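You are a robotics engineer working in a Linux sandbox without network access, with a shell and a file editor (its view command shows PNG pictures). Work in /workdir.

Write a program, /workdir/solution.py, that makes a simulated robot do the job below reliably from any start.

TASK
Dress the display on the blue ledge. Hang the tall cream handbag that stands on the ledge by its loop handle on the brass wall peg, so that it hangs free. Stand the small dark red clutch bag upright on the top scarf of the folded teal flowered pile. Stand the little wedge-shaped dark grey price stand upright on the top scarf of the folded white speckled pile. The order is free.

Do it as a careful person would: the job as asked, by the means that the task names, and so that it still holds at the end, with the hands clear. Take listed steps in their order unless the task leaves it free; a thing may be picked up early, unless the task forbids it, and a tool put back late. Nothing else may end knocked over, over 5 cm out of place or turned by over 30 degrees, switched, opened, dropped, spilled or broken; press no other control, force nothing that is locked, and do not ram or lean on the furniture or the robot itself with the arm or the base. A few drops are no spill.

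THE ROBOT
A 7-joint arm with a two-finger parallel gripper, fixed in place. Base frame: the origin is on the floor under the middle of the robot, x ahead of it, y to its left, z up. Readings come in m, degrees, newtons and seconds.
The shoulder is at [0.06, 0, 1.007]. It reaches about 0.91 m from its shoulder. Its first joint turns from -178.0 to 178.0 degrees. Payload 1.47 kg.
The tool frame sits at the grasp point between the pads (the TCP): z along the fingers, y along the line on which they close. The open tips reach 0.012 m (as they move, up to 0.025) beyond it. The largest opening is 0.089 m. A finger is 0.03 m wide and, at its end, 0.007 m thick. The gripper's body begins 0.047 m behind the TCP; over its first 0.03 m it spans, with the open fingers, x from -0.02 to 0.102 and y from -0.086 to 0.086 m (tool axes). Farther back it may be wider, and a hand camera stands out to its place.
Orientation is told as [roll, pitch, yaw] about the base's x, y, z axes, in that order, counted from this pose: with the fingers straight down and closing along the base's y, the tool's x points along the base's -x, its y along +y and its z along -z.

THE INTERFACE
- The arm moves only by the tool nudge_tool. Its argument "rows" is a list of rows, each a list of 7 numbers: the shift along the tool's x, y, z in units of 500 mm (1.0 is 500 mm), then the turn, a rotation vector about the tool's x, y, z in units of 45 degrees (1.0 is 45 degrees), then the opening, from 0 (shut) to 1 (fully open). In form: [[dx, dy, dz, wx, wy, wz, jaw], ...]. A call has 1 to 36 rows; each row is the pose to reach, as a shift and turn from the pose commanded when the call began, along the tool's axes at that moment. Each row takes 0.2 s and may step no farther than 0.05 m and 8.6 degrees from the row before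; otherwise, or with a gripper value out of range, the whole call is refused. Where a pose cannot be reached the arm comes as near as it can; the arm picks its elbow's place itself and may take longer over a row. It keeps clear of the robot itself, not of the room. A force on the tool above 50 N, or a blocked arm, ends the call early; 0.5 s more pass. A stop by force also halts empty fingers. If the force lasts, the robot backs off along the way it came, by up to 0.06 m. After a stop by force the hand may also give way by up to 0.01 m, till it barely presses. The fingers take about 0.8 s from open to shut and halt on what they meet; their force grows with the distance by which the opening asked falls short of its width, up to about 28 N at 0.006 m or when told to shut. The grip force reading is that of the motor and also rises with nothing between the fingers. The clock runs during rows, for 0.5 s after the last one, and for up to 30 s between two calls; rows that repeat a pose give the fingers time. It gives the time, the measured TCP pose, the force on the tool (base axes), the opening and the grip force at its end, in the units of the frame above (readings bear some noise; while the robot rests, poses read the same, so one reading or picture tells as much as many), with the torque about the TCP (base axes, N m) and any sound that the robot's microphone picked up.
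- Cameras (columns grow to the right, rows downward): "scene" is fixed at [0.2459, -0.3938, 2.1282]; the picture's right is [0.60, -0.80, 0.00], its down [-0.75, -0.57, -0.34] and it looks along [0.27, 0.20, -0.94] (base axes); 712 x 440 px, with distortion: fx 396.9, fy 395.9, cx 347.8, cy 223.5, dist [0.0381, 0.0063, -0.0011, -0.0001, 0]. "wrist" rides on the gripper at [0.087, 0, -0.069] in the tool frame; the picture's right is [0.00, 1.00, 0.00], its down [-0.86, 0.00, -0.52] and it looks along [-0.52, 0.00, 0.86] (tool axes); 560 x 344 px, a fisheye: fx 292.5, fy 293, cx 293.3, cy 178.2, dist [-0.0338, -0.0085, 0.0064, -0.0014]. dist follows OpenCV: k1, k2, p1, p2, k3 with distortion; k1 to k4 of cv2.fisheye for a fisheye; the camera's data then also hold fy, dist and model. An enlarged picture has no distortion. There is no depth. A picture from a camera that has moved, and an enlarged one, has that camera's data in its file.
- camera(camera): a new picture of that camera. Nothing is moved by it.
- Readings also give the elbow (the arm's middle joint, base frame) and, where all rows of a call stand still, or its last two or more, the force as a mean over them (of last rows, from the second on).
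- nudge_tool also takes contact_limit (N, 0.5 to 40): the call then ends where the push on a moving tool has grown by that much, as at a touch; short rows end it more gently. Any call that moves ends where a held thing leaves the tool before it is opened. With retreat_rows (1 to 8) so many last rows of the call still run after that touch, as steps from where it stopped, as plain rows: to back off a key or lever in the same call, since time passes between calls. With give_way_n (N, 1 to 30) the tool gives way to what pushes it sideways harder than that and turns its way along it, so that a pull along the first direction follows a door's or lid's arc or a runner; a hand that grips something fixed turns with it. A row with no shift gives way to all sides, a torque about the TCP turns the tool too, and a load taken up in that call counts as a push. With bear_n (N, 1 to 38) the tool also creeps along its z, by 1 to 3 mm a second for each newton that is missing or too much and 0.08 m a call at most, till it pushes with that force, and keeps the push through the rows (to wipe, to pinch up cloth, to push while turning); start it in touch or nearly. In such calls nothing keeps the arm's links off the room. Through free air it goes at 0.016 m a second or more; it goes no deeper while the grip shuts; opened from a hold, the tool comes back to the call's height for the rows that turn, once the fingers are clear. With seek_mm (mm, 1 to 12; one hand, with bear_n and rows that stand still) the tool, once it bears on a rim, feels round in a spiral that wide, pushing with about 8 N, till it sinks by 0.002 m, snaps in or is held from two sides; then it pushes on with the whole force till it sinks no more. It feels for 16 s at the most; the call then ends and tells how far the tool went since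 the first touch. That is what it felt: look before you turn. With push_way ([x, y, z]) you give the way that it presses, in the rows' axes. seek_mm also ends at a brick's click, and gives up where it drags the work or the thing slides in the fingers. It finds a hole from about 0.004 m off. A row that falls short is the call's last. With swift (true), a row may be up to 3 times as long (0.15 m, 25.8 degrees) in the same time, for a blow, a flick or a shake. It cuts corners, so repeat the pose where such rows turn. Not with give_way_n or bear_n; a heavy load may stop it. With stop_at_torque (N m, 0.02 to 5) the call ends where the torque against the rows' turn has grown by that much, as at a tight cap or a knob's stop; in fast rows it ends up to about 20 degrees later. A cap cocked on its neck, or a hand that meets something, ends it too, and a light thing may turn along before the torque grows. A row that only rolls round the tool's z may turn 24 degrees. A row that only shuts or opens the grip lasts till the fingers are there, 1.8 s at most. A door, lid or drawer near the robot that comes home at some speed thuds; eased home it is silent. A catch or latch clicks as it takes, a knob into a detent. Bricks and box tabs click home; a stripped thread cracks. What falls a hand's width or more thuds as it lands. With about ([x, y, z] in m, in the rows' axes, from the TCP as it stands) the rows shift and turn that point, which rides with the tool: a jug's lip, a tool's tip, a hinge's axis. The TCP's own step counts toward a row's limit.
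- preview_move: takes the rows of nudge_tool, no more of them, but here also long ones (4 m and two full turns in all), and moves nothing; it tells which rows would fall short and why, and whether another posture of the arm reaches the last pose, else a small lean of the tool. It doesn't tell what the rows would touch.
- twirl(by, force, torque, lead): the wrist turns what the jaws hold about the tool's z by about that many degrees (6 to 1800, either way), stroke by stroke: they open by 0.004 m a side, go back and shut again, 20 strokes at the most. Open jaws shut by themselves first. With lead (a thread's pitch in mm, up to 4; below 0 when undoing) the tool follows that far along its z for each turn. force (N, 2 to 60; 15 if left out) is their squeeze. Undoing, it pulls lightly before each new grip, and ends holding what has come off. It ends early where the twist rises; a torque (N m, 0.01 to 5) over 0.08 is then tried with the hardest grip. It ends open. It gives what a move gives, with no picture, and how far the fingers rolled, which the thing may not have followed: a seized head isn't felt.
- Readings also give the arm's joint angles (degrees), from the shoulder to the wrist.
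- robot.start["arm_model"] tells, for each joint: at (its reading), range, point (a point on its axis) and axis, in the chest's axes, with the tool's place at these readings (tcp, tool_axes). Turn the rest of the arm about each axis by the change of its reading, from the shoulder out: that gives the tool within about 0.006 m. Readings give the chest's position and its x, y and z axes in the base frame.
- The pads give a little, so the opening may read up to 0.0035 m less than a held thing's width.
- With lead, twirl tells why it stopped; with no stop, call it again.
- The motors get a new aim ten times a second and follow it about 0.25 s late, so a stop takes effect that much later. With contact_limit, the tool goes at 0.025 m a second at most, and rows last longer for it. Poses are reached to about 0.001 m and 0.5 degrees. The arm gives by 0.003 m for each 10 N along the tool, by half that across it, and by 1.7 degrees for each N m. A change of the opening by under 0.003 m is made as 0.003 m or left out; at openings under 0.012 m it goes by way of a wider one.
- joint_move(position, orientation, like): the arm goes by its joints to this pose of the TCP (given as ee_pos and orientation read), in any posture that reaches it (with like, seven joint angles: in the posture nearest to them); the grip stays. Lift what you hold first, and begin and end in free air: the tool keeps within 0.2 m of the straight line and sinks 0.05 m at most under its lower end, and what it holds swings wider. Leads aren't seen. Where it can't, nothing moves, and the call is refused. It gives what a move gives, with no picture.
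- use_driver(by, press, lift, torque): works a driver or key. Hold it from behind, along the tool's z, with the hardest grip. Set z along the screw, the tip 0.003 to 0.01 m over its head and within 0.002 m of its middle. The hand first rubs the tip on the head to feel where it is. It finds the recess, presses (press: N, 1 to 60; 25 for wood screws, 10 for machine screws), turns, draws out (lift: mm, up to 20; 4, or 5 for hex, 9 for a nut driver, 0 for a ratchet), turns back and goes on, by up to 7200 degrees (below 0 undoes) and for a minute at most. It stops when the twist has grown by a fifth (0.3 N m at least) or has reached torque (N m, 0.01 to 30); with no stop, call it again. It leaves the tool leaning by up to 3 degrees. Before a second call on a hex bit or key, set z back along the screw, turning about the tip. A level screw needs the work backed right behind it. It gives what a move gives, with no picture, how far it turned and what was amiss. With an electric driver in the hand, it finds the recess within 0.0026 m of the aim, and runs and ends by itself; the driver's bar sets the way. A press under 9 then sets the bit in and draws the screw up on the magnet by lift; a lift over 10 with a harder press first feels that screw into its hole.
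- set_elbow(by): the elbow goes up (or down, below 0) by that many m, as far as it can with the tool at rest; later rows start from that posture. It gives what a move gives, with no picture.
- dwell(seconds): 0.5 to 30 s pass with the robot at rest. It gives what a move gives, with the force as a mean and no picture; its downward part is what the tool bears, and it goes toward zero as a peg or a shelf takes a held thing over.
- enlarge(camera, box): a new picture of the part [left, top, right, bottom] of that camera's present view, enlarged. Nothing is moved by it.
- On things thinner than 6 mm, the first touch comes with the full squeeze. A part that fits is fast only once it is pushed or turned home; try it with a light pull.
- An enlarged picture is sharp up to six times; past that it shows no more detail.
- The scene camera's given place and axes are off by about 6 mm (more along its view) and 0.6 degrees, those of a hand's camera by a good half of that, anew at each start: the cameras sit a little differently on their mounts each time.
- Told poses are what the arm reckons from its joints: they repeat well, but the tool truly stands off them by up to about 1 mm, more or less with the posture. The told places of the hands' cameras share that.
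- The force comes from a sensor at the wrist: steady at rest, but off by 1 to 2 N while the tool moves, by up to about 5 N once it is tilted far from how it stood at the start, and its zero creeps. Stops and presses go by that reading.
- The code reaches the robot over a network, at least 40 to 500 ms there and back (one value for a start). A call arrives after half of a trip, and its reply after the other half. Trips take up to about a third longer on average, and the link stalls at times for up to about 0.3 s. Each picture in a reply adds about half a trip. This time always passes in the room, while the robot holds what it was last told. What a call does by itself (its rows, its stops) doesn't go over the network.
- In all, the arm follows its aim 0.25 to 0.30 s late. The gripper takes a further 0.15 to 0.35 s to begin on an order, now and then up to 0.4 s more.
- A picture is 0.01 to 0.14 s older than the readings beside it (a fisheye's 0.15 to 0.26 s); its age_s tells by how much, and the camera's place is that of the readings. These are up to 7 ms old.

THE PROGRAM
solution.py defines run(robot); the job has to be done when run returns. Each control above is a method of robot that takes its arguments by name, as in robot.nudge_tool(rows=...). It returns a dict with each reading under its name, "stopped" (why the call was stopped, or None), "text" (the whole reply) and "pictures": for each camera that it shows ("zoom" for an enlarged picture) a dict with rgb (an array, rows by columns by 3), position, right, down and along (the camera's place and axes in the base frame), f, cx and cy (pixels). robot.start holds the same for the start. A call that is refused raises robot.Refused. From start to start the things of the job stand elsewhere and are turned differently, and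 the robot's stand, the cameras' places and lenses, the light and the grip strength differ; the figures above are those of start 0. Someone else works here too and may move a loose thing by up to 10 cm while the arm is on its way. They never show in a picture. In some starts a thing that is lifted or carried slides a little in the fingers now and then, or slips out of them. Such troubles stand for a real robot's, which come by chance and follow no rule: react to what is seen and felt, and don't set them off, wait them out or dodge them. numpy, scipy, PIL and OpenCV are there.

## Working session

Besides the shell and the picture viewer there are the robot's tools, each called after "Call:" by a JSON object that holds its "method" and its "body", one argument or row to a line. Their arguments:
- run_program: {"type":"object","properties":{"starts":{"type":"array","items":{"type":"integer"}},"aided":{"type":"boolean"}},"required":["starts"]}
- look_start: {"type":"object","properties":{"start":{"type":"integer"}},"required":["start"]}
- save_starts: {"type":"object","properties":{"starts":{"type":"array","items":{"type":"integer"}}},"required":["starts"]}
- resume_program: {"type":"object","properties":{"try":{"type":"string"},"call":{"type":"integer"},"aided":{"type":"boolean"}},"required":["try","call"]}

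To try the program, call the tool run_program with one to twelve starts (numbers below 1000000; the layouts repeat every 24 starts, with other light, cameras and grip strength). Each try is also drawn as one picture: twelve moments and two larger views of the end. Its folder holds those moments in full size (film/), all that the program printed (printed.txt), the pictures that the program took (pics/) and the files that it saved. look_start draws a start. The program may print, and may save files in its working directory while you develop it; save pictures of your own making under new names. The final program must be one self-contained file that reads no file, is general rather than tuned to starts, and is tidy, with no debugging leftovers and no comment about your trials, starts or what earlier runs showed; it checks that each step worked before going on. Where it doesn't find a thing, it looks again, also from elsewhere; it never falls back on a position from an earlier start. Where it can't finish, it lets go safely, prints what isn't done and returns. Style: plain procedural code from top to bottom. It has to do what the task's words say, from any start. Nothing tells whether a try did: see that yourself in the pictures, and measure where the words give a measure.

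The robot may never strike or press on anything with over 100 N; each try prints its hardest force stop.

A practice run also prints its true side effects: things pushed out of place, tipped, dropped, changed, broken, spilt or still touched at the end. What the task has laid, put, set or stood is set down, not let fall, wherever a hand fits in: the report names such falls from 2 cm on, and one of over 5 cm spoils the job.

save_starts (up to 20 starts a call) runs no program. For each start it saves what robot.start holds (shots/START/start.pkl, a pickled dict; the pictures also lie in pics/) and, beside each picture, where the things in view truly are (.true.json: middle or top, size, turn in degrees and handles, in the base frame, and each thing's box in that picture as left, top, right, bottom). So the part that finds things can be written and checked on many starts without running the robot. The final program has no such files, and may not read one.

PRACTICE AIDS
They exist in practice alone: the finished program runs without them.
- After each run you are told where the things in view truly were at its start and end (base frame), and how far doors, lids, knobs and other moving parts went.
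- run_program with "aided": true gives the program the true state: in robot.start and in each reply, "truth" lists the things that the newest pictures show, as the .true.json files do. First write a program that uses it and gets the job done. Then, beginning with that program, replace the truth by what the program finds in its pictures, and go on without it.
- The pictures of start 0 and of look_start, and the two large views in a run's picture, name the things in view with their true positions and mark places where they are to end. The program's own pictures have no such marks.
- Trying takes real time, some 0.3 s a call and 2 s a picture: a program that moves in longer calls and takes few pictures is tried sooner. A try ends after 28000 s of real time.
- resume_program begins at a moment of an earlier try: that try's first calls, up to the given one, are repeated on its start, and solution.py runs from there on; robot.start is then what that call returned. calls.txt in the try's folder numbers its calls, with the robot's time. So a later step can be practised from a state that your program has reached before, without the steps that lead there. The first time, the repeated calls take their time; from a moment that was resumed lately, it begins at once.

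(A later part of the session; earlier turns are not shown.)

View /workdir/v/a.png

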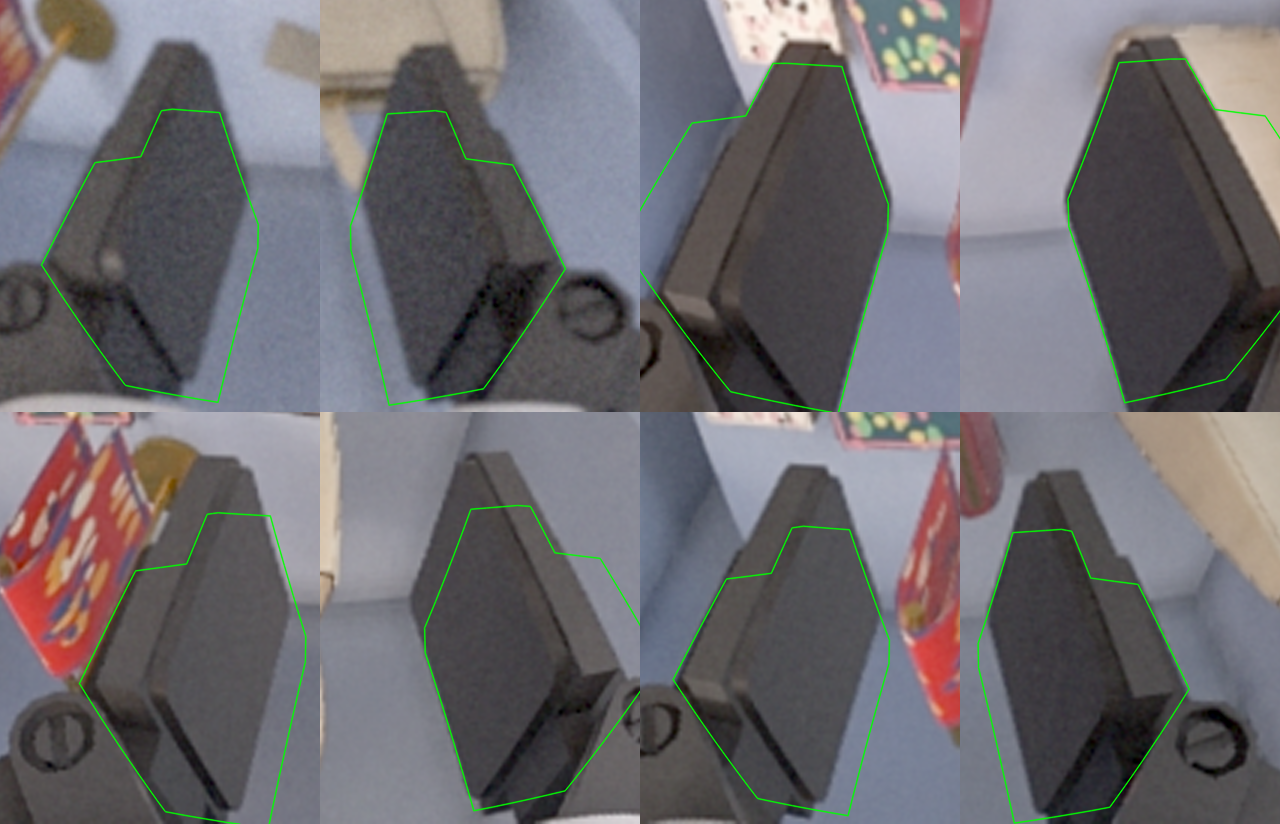

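```bash
cd /workdir && ls && wc -l src/*.py && cat src/a_model.py
```

```text
colstat.py
kin.py
lib.py
mont.py
pics
runs
shots
solution.py
src
start0
tab.py
tf.py
tplan.py
tsee.py
v
  264 src/a_model.py
  117 src/b_plan.py
   35 src/c_move.py
  268 src/d_see.py
   21 src/x_jm.py
   46 src/x_try.py
  751 total
"""Dress the display: hang the handbag on the peg, stand the clutch bag and the price stand on their piles.

A thing's pose is (x, y, z, yaw, pitch, roll), for the middle of its foot in the base frame. A hand pose
is (x, y, z, heading, lean, tilt): the fingers lean from straight down toward the heading, the camera
rides on their upper side, and tilt takes their closing line out of level. Units are m, rad and N.
"""
import cv2
import numpy as np
from scipy.spatial.transform import Rotation

DEG = np.pi / 180
FULL_OPENING = 0.089
LEDGE_HEIGHT = 0.87
PEG_RADIUS = 0.007
PEG_LENGTH = 0.17
HANDLE_TOP = 0.355
HANDLE_STRAP = 0.012
PILE_HEIGHT = {"teal": 0.04, "white": 0.02}

# Solid parts as boxes (x0, x1, y0, y1, z0, z1) in each thing's own frame. The ledge's frame lies on its
# front edge with x toward the back wall; the peg's frame lies at its tip with x along it.
BOXES = {
    "ledge": [(0, 0.43, -0.74, 0.9, -0.5, 0), (0.425, 0.6, -1.3, 0.9, -0.5, 1.2), (0.04, 0.43, 0.232, 0.27, 0, 1.2),
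              (0.105, 0.43, -1.3, -0.245, 0.625, 1.2)],
    "dark scarf": [(-0.078, 0.078, -0.078, 0.078, 0, 0.014)],
    "rack": [(-0.04, 0.04, -0.04, 0.04, 0, 0.012), (-0.01, 0.02, -0.01, 0.01, 0, 0.257),
             (-0.145, 0, -0.021, 0.021, 0.082, 0.257)],
    "peg": [(0, PEG_LENGTH, -PEG_RADIUS, PEG_RADIUS, -PEG_RADIUS, PEG_RADIUS)],
    "teal": [(-0.088, 0.088, -0.068, 0.068, 0, 0.04)],
    "white": [(-0.066, 0.066, -0.056, 0.056, 0, 0.02)],
    "handbag": [(-0.095, 0.095, -0.038, 0.038, 0, 0.19), (-0.08, 0.08, -0.024, 0.024, 0.19, 0.27),
                (-0.037, 0.037, -0.004, 0.004, 0.27, HANDLE_TOP)],
    "clutch": [(-0.086, 0.086, -0.033, 0.033, 0, 0.055), (-0.073, 0.073, -0.023, 0.023, 0.055, 0.1)],
    "stand": [(-0.033, 0.033, -0.03, 0.03, 0, 0.012), (-0.033, 0.033, -0.016, 0.016, 0.012, 0.032)],
    "robot": [(-0.15, -0.07, 0.14, 0.22, 0.7, 1.5), (-0.25, 0.03, 0.05, 0.31, 1.5, 1.8), (-0.2, 0.2, -0.2, 0.2, 0, 0.76)],
}

# Balls round the arm's links: (joint that carries it, x, y, z from the shoulder with all joints at zero, radius).
ARM_BALLS = np.array([
    (1, 0, 0.075, 0.08, 0.055), (1, 0, 0.03, 0.15, 0.06), (2, 0.01, 0, 0.22, 0.055), (2, 0.053, 0.01, 0.293, 0.06),
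    (3, 0.053, -0.07, 0.293, 0.055), (3, 0, -0.07, 0.35, 0.055), (3, -0.025, -0.01, 0.405, 0.055),
    (4, -0.025, 0, 0.465, 0.048), (4, -0.025, -0.03, 0.525, 0.045), (4, -0.025, -0.06, 0.58, 0.04),
    (4, -0.025, -0.055, 0.635, 0.048), (5, -0.025, 0.02, 0.635, 0.052), (5, -0.06, 0.01, 0.64, 0.05),
    (5, -0.101, 0, 0.635, 0.05), (5, -0.101, 0, 0.685, 0.046)])

# Balls round the gripper's body and its camera in the tool frame: (x, y, z, radius).
HAND_BALLS = np.array([
    (0, 0, -0.16, 0.052), (0, 0.014, -0.115, 0.037), (0, -0.014, -0.115, 0.037), (0, 0.024, -0.068, 0.029),
    (0, -0.024, -0.068, 0.029), (0.058, 0, -0.112, 0.016), (0.094, 0, -0.08, 0.024)])

state = {}


# ---------------------------------------------------------------- geometry and kinematics

def spin(axis, angle):
    """Rotation matrices about one unit axis for an array of angles."""
    k = np.array([[0, -axis[2], axis[1]], [axis[2], 0, -axis[0]], [-axis[1], axis[0], 0]], float)
    angle = np.asarray(angle, float)[..., None, None]
    return np.eye(3) + np.sin(angle) * k + (1 - np.cos(angle)) * (k @ k)


def wrap(angle, period=2 * np.pi):
    return (angle + period / 2) % period - period / 2


def unit(vectors):
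    return vectors / (np.linalg.norm(vectors, axis=-1, keepdims=True) + 1e-12)


def thing_axes(pose):
    pose = np.asarray(pose)
    return spin((0, 0, 1), pose[..., 3]) @ spin((0, 1, 0), pose[..., 4]) @ spin((1, 0, 0), pose[..., 5])


def to_base(pose, points):
    return np.asarray(points, float) @ thing_axes(pose).T + pose[:3]


def to_local(pose, points):
    return (np.asarray(points, float) - pose[:3]) @ thing_axes(pose)


def hand_axes(hand):
    hand = np.asarray(hand)
    return spin((0, 0, 1), hand[..., 3]) @ spin((1, 0, 0), hand[..., 5]) @ spin((0, -1, 0), hand[..., 4]) * [1, -1, -1]


def tool_frame(reading):
    axes = Rotation.from_euler("xyz", reading["orientation"], degrees=True).as_matrix() * [-1, 1, -1]
    return np.array(reading["ee_pos"], float), axes


def hand_now():
    place, axes = tool_frame(state["now"])
    heading, tilt, pitch = Rotation.from_matrix(axes * [1, -1, -1]).as_euler("ZXY")
    wound = np.arctan2(place[1], place[0]) - joints_now()[6]  # the heading counts whole turns of the last joint
    return np.array([*place, wound + wrap(heading - wound), -pitch, tilt])


def joints_now():
    return np.array(state["now"]["joint angles"], float) * DEG


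def shifted(hand, along=0.0, up=0.0):
    """The hand pose moved along the fingers and upward."""
    hand = np.array(hand, float)
    hand[..., :3] += along * hand_axes(hand)[..., 2] + [0, 0, up]
    return hand


def forward(q):
    """For rows of joint angles: each link's rotation and shift, the TCP and the tool's axes."""
    arm = state["arm"]
    turn, shift = np.eye(3)[None], np.zeros((1, 3))
    turns, shifts = [], []
    for j in range(7):
        pivot = turn @ arm["points"][j] + shift
        turn = turn @ spin(arm["axes"][j], q[:, j])
        shift = pivot - turn @ arm["points"][j]
        turns.append(turn)
        shifts.append(shift)
    return np.stack(turns, 1), np.stack(shifts, 1), turn @ arm["tcp"] + shift, turn @ arm["tool"]


def joint_lines(turns, shifts):
    arm = state["arm"]
    return (turns @ arm["points"][:, :, None])[..., 0] + shifts, (turns @ arm["axes"][:, :, None])[..., 0]


def learn_arm(start):
    """Keep the arm's model in the base frame, with all joints at zero."""
    model, origin, chest = start["arm_model"], np.array(start["chest position"]), np.array(start["chest axes"])
    axes = np.array(model["axis"]) @ chest
    state["arm"] = {"points": np.array(model["point"]) @ chest + origin, "tcp": np.array(model["tcp"]) @ chest + origin,
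                    "axes": axes / np.linalg.norm(axes, axis=1, keepdims=True),
                    "tool": Rotation.from_matrix((np.array(model["tool_axes"]) @ chest).T).as_matrix()}
    turns, shifts, tcp, tool = forward(-DEG * np.array([model["at"]]))
    points, axes = joint_lines(turns, shifts)
    limits = np.array(model["range"]) * DEG
    limits[3], limits[5] = (23 * DEG, 160 * DEG), (-70 * DEG, 160 * DEG)  # stretched out, or folded onto itself
    state["arm"] = {"points": points[0], "axes": axes[0], "tcp": tcp[0], "tool": tool[0], "limits": limits}


def follow(q, hands, rounds=2):
    """Joint angles along paths of hand poses (paths, steps, 6), by least joint motion, and how far each step misses."""
    axes = hand_axes(hands)
    q = np.broadcast_to(q, (len(hands), 7))
    track, misses = [], []
    for k in range(hands.shape[1]):
        for _ in range(rounds):
            turns, shifts, tcp, tool = forward(q)
            points, lines = joint_lines(turns, shifts)
            turn = axes[:, k] @ tool.transpose(0, 2, 1)
            error = np.c_[hands[:, k, :3] - tcp, 0.15 * (turn[:, [2, 0, 1], [1, 2, 0]] - turn[:, [1, 2, 0], [2, 0, 1]])]
            rates = np.concatenate([np.cross(lines, tcp[:, None] - points), 0.3 * lines], 2)
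            step = (rates @ np.linalg.solve(rates.transpose(0, 2, 1) @ rates + 3e-5 * np.eye(6), error[..., None]))[..., 0]
            q = q + step / np.maximum(1, np.abs(step).max(1, keepdims=True) / 0.4)
        track.append(q)
        misses.append(np.linalg.norm(error, axis=1))
    return np.stack(track, 1), np.stack(misses, 1)


# ---------------------------------------------------------------- clearance and routes

def tip_reach(opening):
    """How far the finger tips stand beyond the TCP: they swing on cranks."""
    return np.sqrt(0.055 ** 2 - (opening / 2 - 0.009) ** 2) - 0.03


def tool_balls(opening, load=None):
    """Balls (x, y, z, radius, wanted clearance) in the tool frame round the hand and a load (name, its pose, hand pose)."""
    y, z = opening / 2, tip_reach(opening)
    finger = [(x, y + 0.004, z - 0.005, 0.005, 0.008) for x in (-0.01, 0.01)]
    finger += [(x, y + 0.008, z - 0.022, 0.009, 0.008) for x in (-0.007, 0.007)]
    finger += [(0, y + 0.008, z - 0.042, 0.015, 0.01), (0, 0.04 + 0.75 * y, -0.062, 0.018, 0.012)]
    balls = [np.c_[HAND_BALLS, np.full(len(HAND_BALLS), 0.016)], finger, np.array(finger) * [1, -1, 1, 1, 1]]
    if load:
        name, pose, hand = load
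        for box in np.reshape(BOXES[name], (-1, 3, 2)):
            counts = np.ceil((box[:, 1] - box[:, 0]) / 0.045).astype(int) + 1
            grid = np.stack(np.meshgrid(*[np.linspace(*side, n) for side, n in zip(box, counts)]), -1).reshape(-1, 3)
            rim = grid[((grid == box[:, 0]) | (grid == box[:, 1])).sum(1) >= 2]
            balls.append(np.c_[(to_base(pose, rim) - hand[:3]) @ hand_axes(hand), np.tile((0, 0.02), (len(rim), 1))])
    return np.vstack(balls)


def ball_centres(q, balls):
    """For rows of joint angles: where the arm's balls and the tool's balls are."""
    turns, shifts, tcp, tool = forward(q)
    link = ARM_BALLS[:, 0].astype(int)
    on_arm = (turns[:, link] @ (ARM_BALLS[:, 1:4] + state["arm"]["points"][0])[:, :, None])[..., 0] + shifts[:, link]
    return np.concatenate([on_arm, balls[:, :3] @ tool.transpose(0, 2, 1) + tcp[:, None]], 1)


def room_left(q, balls, things):
    """For rows of joint angles: the least clearance as a share of the wanted one, the joints' limits included."""
    arm = state["arm"]
    points = np.ascontiguousarray(ball_centres(q, balls).reshape(-1, 3).T, np.float32)
    nearest = np.ones(points.shape[1], np.float32)
    for name, pose in things.items():
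        local = np.float32(thing_axes(pose).T) @ (points - np.float32(pose[:3, None]))
        for box in BOXES[name]:
            a, b, c = [np.abs(v - (lo + hi) / 2) - (hi - lo) / 2 for v, lo, hi in zip(local, box[::2], box[1::2])]
            outside = np.sqrt(np.maximum(a, 0) ** 2 + np.maximum(b, 0) ** 2 + np.maximum(c, 0) ** 2)
            np.minimum(nearest, outside + np.minimum(np.maximum(np.maximum(a, b), c), 0), out=nearest)
    radius, wanted = np.r_[ARM_BALLS[:, 4], balls[:, 3]], np.r_[np.full(len(ARM_BALLS), 0.03), balls[:, 4]]
    slack = np.minimum(q - arm["limits"][:, 0], arm["limits"][:, 1] - q).min(1) / (22 * DEG)
    return np.minimum(((nearest.reshape(len(q), -1) - radius) / wanted).min(1), slack)


def judge(q, hands, balls, things, started=False):
    """Cost of each path of hand poses, whether it is clear and in reach, and the joint angles at its end.

    A path that has started in a tight spot only has to get no tighter."""
    track, misses = follow(q, hands)
    room = room_left(track.reshape(-1, 7), balls, things).reshape(misses.shape)
    room = np.minimum(room, 1.5 - misses / 0.006)
    tight = np.maximum(1.2 - room, 0)
    cost = 2 * (tight ** 2).mean(1) + tight.max(1) + 0.1 * np.linalg.norm(np.diff(track, axis=1), axis=2).sum(1)
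    clear = room.min(1) > (np.minimum(0.3, room[:, 0] - 0.05) if started else 0.3)
    return cost + 5 * ~clear, clear, track[:, -1]


def line(a, b, steps):
    a, b = np.broadcast_arrays(np.atleast_2d(a), np.atleast_2d(b))
    return a[:, None] + (b - a)[:, None] * np.linspace(0, 1, steps)[:, None]


def without(things, *names):
    return {name: pose for name, pose in things.items() if name not in names}


def route(q, a, b, balls, things, load=None):
    """A clear curved path from hand pose a to b and the joint angles at its end, or None.

    A load stays upright, low and over the ledge as far as the room allows."""
    span = max(np.linalg.norm(b[:3] - a[:3]), 0.25 * np.abs(b[3:] - a[3:]).max())
    steps = int(np.clip(span / 0.02, 12, 28))

    def bent(bends, count):
        waves = np.sin(np.pi * np.outer(np.linspace(0, 1, count), np.arange(1, 5)))
        return line(a, b, count) + waves @ bends

    def rate(paths):
        cost, clear, ends = judge(q, paths, balls, things, True)
        cost = cost + np.linalg.norm(np.diff(paths[..., :3], axis=1), axis=2).sum(1)
        if load:
            foot = to_local(things["ledge"], paths[..., :3] + load[1][:3] - load[2][:3])
            cost = cost + 6 * foot[..., 2].mean(1) + 25 * np.maximum(0.06 - foot[..., 0], 0).mean(1)
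        return cost, clear, ends

    spread = np.outer([1, 0.5, 0.3, 0.15], [0.07, 0.07, 0.04 if load else 0.07, 0.5, 0 if load else 0.25, 0])
    spread = spread * np.clip(span / 0.3, 0.4, 1)
    elite = np.zeros((1, 4, 6))
    for generation in range(12):
        cost, clear, ends = rate(bent(elite[:1], 3 * steps))
        if clear[0] and (generation >= (6 if load else 3) or cost[0] < 0.6 + 1.5 * span):
            return bent(elite[:1], 3 * steps)[0], ends[0]
        bends = np.concatenate([elite, elite.mean(0) + spread * state["dice"].standard_normal((80, 4, 6))])
        elite = bends[np.argsort(rate(bent(bends, steps))[0])[:10]]
        spread = 0.4 * spread + 0.6 * elite.std(0)
    return None
```

```bash
cd /workdir && cat src/b_plan.py src/c_move.py src/x_try.py
```

```text
# ---------------------------------------------------------------- grasps and goals

APPROACH_OPENING = {"stand": FULL_OPENING, "clutch": FULL_OPENING, "handbag": 0.055}
GRIP_WIDTH = {"stand": 0.066, "clutch": 0.05, "handbag": 0.004}
SUPPORT = {"stand": "white", "clutch": "teal", "handbag": "peg"}
LIFT = 0.022
PEG_ENTRY = 0.03
PEG_DEPTH = 0.065
THREAD_DROP = 0.042


def grasp_pose(name, pose, turn, lean):
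    """The hand pose that takes a thing, heading by turn off the thing's own x."""
    sin, cos, reach = np.sin(lean), np.cos(lean), tip_reach(GRIP_WIDTH[name])
    if name == "stand":  # by its two triangular ends, the tips just clear of what it stands on
        ahead, up = (0.01 - reach) * sin, 0.0045 + 0.015 * abs(sin) + reach * cos
    elif name == "clutch":  # by its flanks, as deep as the palm allows, the tips' lower edge over its middle
        ahead, up = 0.015 * cos * min(1, lean / (20 * DEG)) - reach * sin, 0.108 - 0.04 * cos + 0.022 * abs(sin)
    else:  # by the crown of its handle, flat between the pads
        ahead, up = -0.006 * sin, HANDLE_TOP - 0.004 + 0.006 * cos
    heading = state["things"]["ledge"][3] + wrap(pose[3] + turn - state["things"]["ledge"][3])
    return np.array([pose[0] + ahead * np.cos(heading), pose[1] + ahead * np.sin(heading), pose[2] + up, heading, lean, 0])


def grasp_choices(name):
    """Rows of (turn, lean, way back along the fingers, way up, cost)."""
    if name == "stand":
        return np.array([(side + off * DEG, lean * DEG, back, up, abs(off) / 15 + abs(lean - 30) / 100)
                         for side in (-np.pi / 2, np.pi / 2) for off in (0, -9, 9, -17, 17)
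                         for lean in (15, 22, 30, 38, 46, 54) for back, up in ((0.06, 0.02), (0.01, 0.07))])
    if name == "clutch":
        return np.array([(side + off * DEG, lean * DEG, back, up, abs(off) / 10 + lean / 40)
                         for side in (0, np.pi) for off in (0, -12, 12) for lean in (0, 7, 14, 21, 28, 36)
                         for back, up in ((0.05, 0.05), (0, 0.09))])
    return np.array([(side + off * DEG, lean * DEG, back, up, abs(off) / 20 + abs(lean - 85) / 100 + 2 * up)
                     for side in (0, np.pi) for off in (0, -15, 15, -28, 28) for lean in (65, 75, 85, 95)
                     for back, up in ((0.08, 0.015), (0.05, 0.045), (0.02, 0.06))])


def goal_choices(name):
    """Rows of (the thing's pose at its goal, the hand's heading, cost)."""
    support = state["things"][SUPPORT[name]]
    if name == "handbag":
        place = to_base(support, [PEG_DEPTH, 0, PEG_RADIUS + HANDLE_STRAP - HANDLE_TOP])
        turns = [(90 - off, (off / 30) ** 2) for off in (12, 18, 24, 30, 36, 42)]
    else:
        place = to_base(support, [0, 0, PILE_HEIGHT[SUPPORT[name]]])
        turns = ([(turn, abs(turn) / 25) for turn in (0, -10, -20, -30)] + [(-90, 3)] if name == "clutch" else
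                 [(turn, abs(turn + 50) / 200) for turn in (-20, -35, -50, -65, -80)])
    square = np.pi / 2 if name == "stand" else 0
    return np.array([(*place, support[3] + turn * DEG + square, support[3] + turn * DEG, cost) for turn, cost in turns])


def set_down_poses(name, goal, lean):
    """Hand poses before, over and at a goal, and after letting go."""
    at = grasp_pose(name, goal, goal[4] - goal[3], lean)
    if name != "handbag":
        return np.array([shifted(at, up=LIFT), shifted(at, up=LIFT), at, shifted(at, -0.04, 0.06)])
    over = shifted(at, up=THREAD_DROP - HANDLE_STRAP - PEG_RADIUS)
    at = shifted(at, up=0.018)  # the fingers reach below the strap and meet the peg first
    before = over - np.r_[spin((0, 0, 1), state["things"]["peg"][3]) @ [PEG_DEPTH + PEG_ENTRY, 0, 0], 0, 0, 0]
    return np.array([before, over, at, shifted(at, -0.08, 0.02)])


def home_pose():
    """A hand pose in the free air before the ledge, and three postures for it: elbow up, to the left, to the right."""
    heading = state["things"]["ledge"][3] - 25 * DEG
    hand = np.array([*(state["arm"]["points"][0] + [0.33 * np.cos(heading), 0.33 * np.sin(heading), 0.3]), heading, 30 * DEG, 0])
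    seeds = DEG * np.array([(0, -30, 0, 95, 0, 85, 0), (-45, -45, 30, 95, 20, 85, 0), (45, -45, -30, 95, -20, 85, 0)])
    seeds[:, 0] += heading
    return hand, follow(seeds, np.tile(hand, (3, 4, 1)), 4)[0][:, -1]


def plan(name, postures, hand):
    """The best way to take a thing and bring it to its goal, from a hand pose in one of some postures, or None."""
    things, pose = state["things"], state["things"][name]
    others, opening = without(things, name), APPROACH_OPENING[name]
    choices, goals = np.repeat(grasp_choices(name), len(postures), 0), goal_choices(name)
    posture = np.arange(len(choices)) % len(postures)
    grasps = np.array([grasp_pose(name, pose, *choice[:2]) for choice in choices])
    befores = np.array([shifted(grasp, -choice[2], choice[3]) for grasp, choice in zip(grasps, choices)])
    q = follow(postures[posture], line(hand, befores, 16))[0][:, -1]
    costs, clear, q = judge(q, line(befores, grasps, 5), tool_balls(opening), others)
    costs += choices[:, 4] + 0.2 * (posture > 0)
    options = []
    for i in [i for i in np.argsort(costs) if clear[i]][:40]:
        poses = np.array([set_down_poses(name, goal, grasps[i, 4]) for goal in goals])
        q_goal = follow(q[i], line(grasps[i], poses[:, 0], 16))[0][:, -1]
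        ending = np.concatenate([line(poses[:, k], poses[:, k + 1], 4) for k in range(3)], 1)
        cost, fits, _ = judge(q_goal, ending, tool_balls(min(GRIP_WIDTH[name] + 0.03, FULL_OPENING)), others)
        options += [(costs[i] + cost[k] + goals[k, 5], i, k) for k in np.flatnonzero(fits)]
    tried = set()
    for cost, i, k in sorted(options):
        if (posture[i], choices[i, 0]) in tried or len(tried) == 4:
            continue
        tried.add((posture[i], choices[i, 0]))
        there = route(postures[posture[i]], hand, befores[i], tool_balls(opening), things)
        if there is None:
            continue
        _, fits, q_grasp = judge(there[1], line(befores[i], grasps[i], 5), tool_balls(opening), others)
        load = (name, held_pose(name, pose, choices[i, 0]), grasps[i])
        if fits[0] and carry_route(name, q_grasp[0], shifted(grasps[i], up=LIFT), load, goals[k]):
            return {"posture": posture[i], "path": there[0], "choice": choices[i], "goal": goals[k], "cost": cost}
    return None


def held_pose(name, pose, turn):
    """A thing's pose once the closing fingers have turned it square to themselves."""
    square = np.pi / 2 if name == "stand" else 0
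    return pose + [0, 0, 0, wrap(turn - square, np.pi)]


def carry_route(name, q, hand, load, goal):
    return route(q, hand, set_down_poses(name, goal, hand[4])[0], tool_balls(GRIP_WIDTH[name], load),
                 without(state["things"], name), load)


# ---------------------------------------------------------------- moving

def command(control, **arguments):
    state["now"] = getattr(state["robot"], control)(**arguments)
    return state["now"]


def travel(path, opening, pace=1.0, **options):
    """Run from where the hand is along hand poses, easing in and out. Tells whether it got to the end."""
    path = np.vstack([hand_now(), path])
    steps = np.diff(path, axis=0)
    effort = np.maximum(np.linalg.norm(steps[:, :3], axis=1) / 0.044, np.abs(steps[:, 3:]).sum(1) / (7.5 * DEG)) / pace
    effort = np.r_[0, np.cumsum(effort + 1e-6)]
    share = np.linspace(0, 1, int(1.5 * effort[-1]) + 2)[1:]
    hands = np.transpose([np.interp(share ** 2 * (3 - 2 * share) * effort[-1], effort, column) for column in path.T])
    for part in np.array_split(hands, (len(hands) + 35) // 36):
        place, axes = tool_frame(state["now"])
        turns = Rotation.from_matrix(axes.T @ hand_axes(part)).as_rotvec() / (45 * DEG)
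        rows = np.c_[(part[:, :3] - place) @ axes / 0.5, turns, np.full(len(part), opening / FULL_OPENING)]
        if command("nudge_tool", rows=rows.tolist(), **options)["stopped"]:
            return False
        if np.linalg.norm(hand_now()[:3] - part[-1, :3]) > 0.008:
            return False
    return True


def set_jaws(opening):
    command("nudge_tool", rows=[[0, 0, 0, 0, 0, 0, opening / FULL_OPENING]] * 2)


def take_posture(hand, q):
    orientation = Rotation.from_matrix(hand_axes(hand) * [-1, 1, -1]).as_euler("xyz", degrees=True)
    command("joint_move", position=hand[:3].tolist(), orientation=orientation.tolist(), like=(q / DEG).tolist())

def truth_of(t):
    o={}
    for th in t:
        n=th['name']; sz=th['size']
        k={'handbag':'handbag','clutch bag':'clutch','price stand':'stand'}.get(n)
        if n=='folded scarf' and abs(th['centre'][2]-0.905)<0.003 and sz[0]>0.15: k='teal'
        if n=='folded scarf' and abs(th['centre'][2]-0.885)<0.003 and sz[0]<0.15: k='white'
        if k: o[k]=np.array([*th['centre'][:2],th['foot_top_z'][0] if k not in('teal','white') else 0.87,np.radians(th['yaw'])])
    return o
def show(tag,name=None,pic=False):
    r=state['now']; t=''
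    if pic:
        z=state['robot'].camera(camera='wrist'); tr=z['truth']; tr=tr['things'] if isinstance(tr,dict) else tr
        t=[(a['centre'],a['yaw'],a['tilt']) for a in tr if a['name']=={'stand':'price stand','clutch':'clutch bag'}.get(name,name)]
    print(tag,r['clock'],r['ee_pos'],'F',r['ft_force'],'M',r['moment'],r['opening'],r['grasp_force'],r['stopped'],t,[l for l in r['text'].split('\n') if 'sound' in l or 'hear' in l])
def run(robot):
    state.clear(); state.update(robot=robot,now=robot.start); learn_arm(robot.start)
    tr=robot.start['truth']; T=truth_of(tr['things'] if isinstance(tr,dict) else tr)
    yaw=np.radians(45*round(np.degrees(T['teal'][3]-np.radians(4))/45))
    L=T['ledge']=np.r_[to_base(np.r_[T['teal'][:3],yaw],[0.425-0.511,0.51,0]),yaw]
    T['peg']=np.r_[to_base(L,[0.255,0,0.408]),L[3]]; T['rack']=np.r_[to_base(L,[0.26,-0.44,0]),L[3]]; T['robot']=np.zeros(4)
    state['things']=T; h,Q=home_pose()
    travel(route(joints_now(),hand_now(),h,tool_balls(FULL_OPENING),T)[0],FULL_OPENING); print(state['now']['joint angles'])
    for name in ('stand','clutch','handbag'):
        p=plan(name,Q,h)
        if not p: print(name,'no plan'); continue
        print(name,np.round(p['choice'][:2]/DEG),p['posture'])
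        take_posture(h,Q[p['posture']]); op=APPROACH_OPENING[name]
        travel(p['path'],op); show('before',name,True)
        g=grasp_pose(name,T[name],*p['choice'][:2])
        travel([g],op,contact_limit=6); show('at',name,True)
        set_jaws(0); show('closed',name,True)
        travel([shifted(g,up=LIFT)],0,0.3); show('lifted',name,True)
        load=(name,held_pose(name,T[name],p['choice'][0]),g)
        c=carry_route(name,joints_now(),hand_now(),load,p['goal'])
        travel(c[0],0,0.5); show('carried',name,True); robot.camera(camera='scene')
        P=set_down_poses(name,p['goal'],g[4])
        travel([P[1]],0,0.3,contact_limit=4); show('over',name,True)
        travel([shifted(P[2],up=-0.025)],0,0.3,contact_limit=4); show('down',name,True)
        w=min(state['now']['opening']+0.03,FULL_OPENING)
        set_jaws(w); show('open',name,True)
        travel([P[3]],w,0.5); show('away',name,True)
        T[name]=p['goal'][:4]
        b=route(joints_now(),hand_now(),h,tool_balls(w),T)
        if b is None: print('no way home'); return
        travel(b[0],w); show('home',name,True)
```

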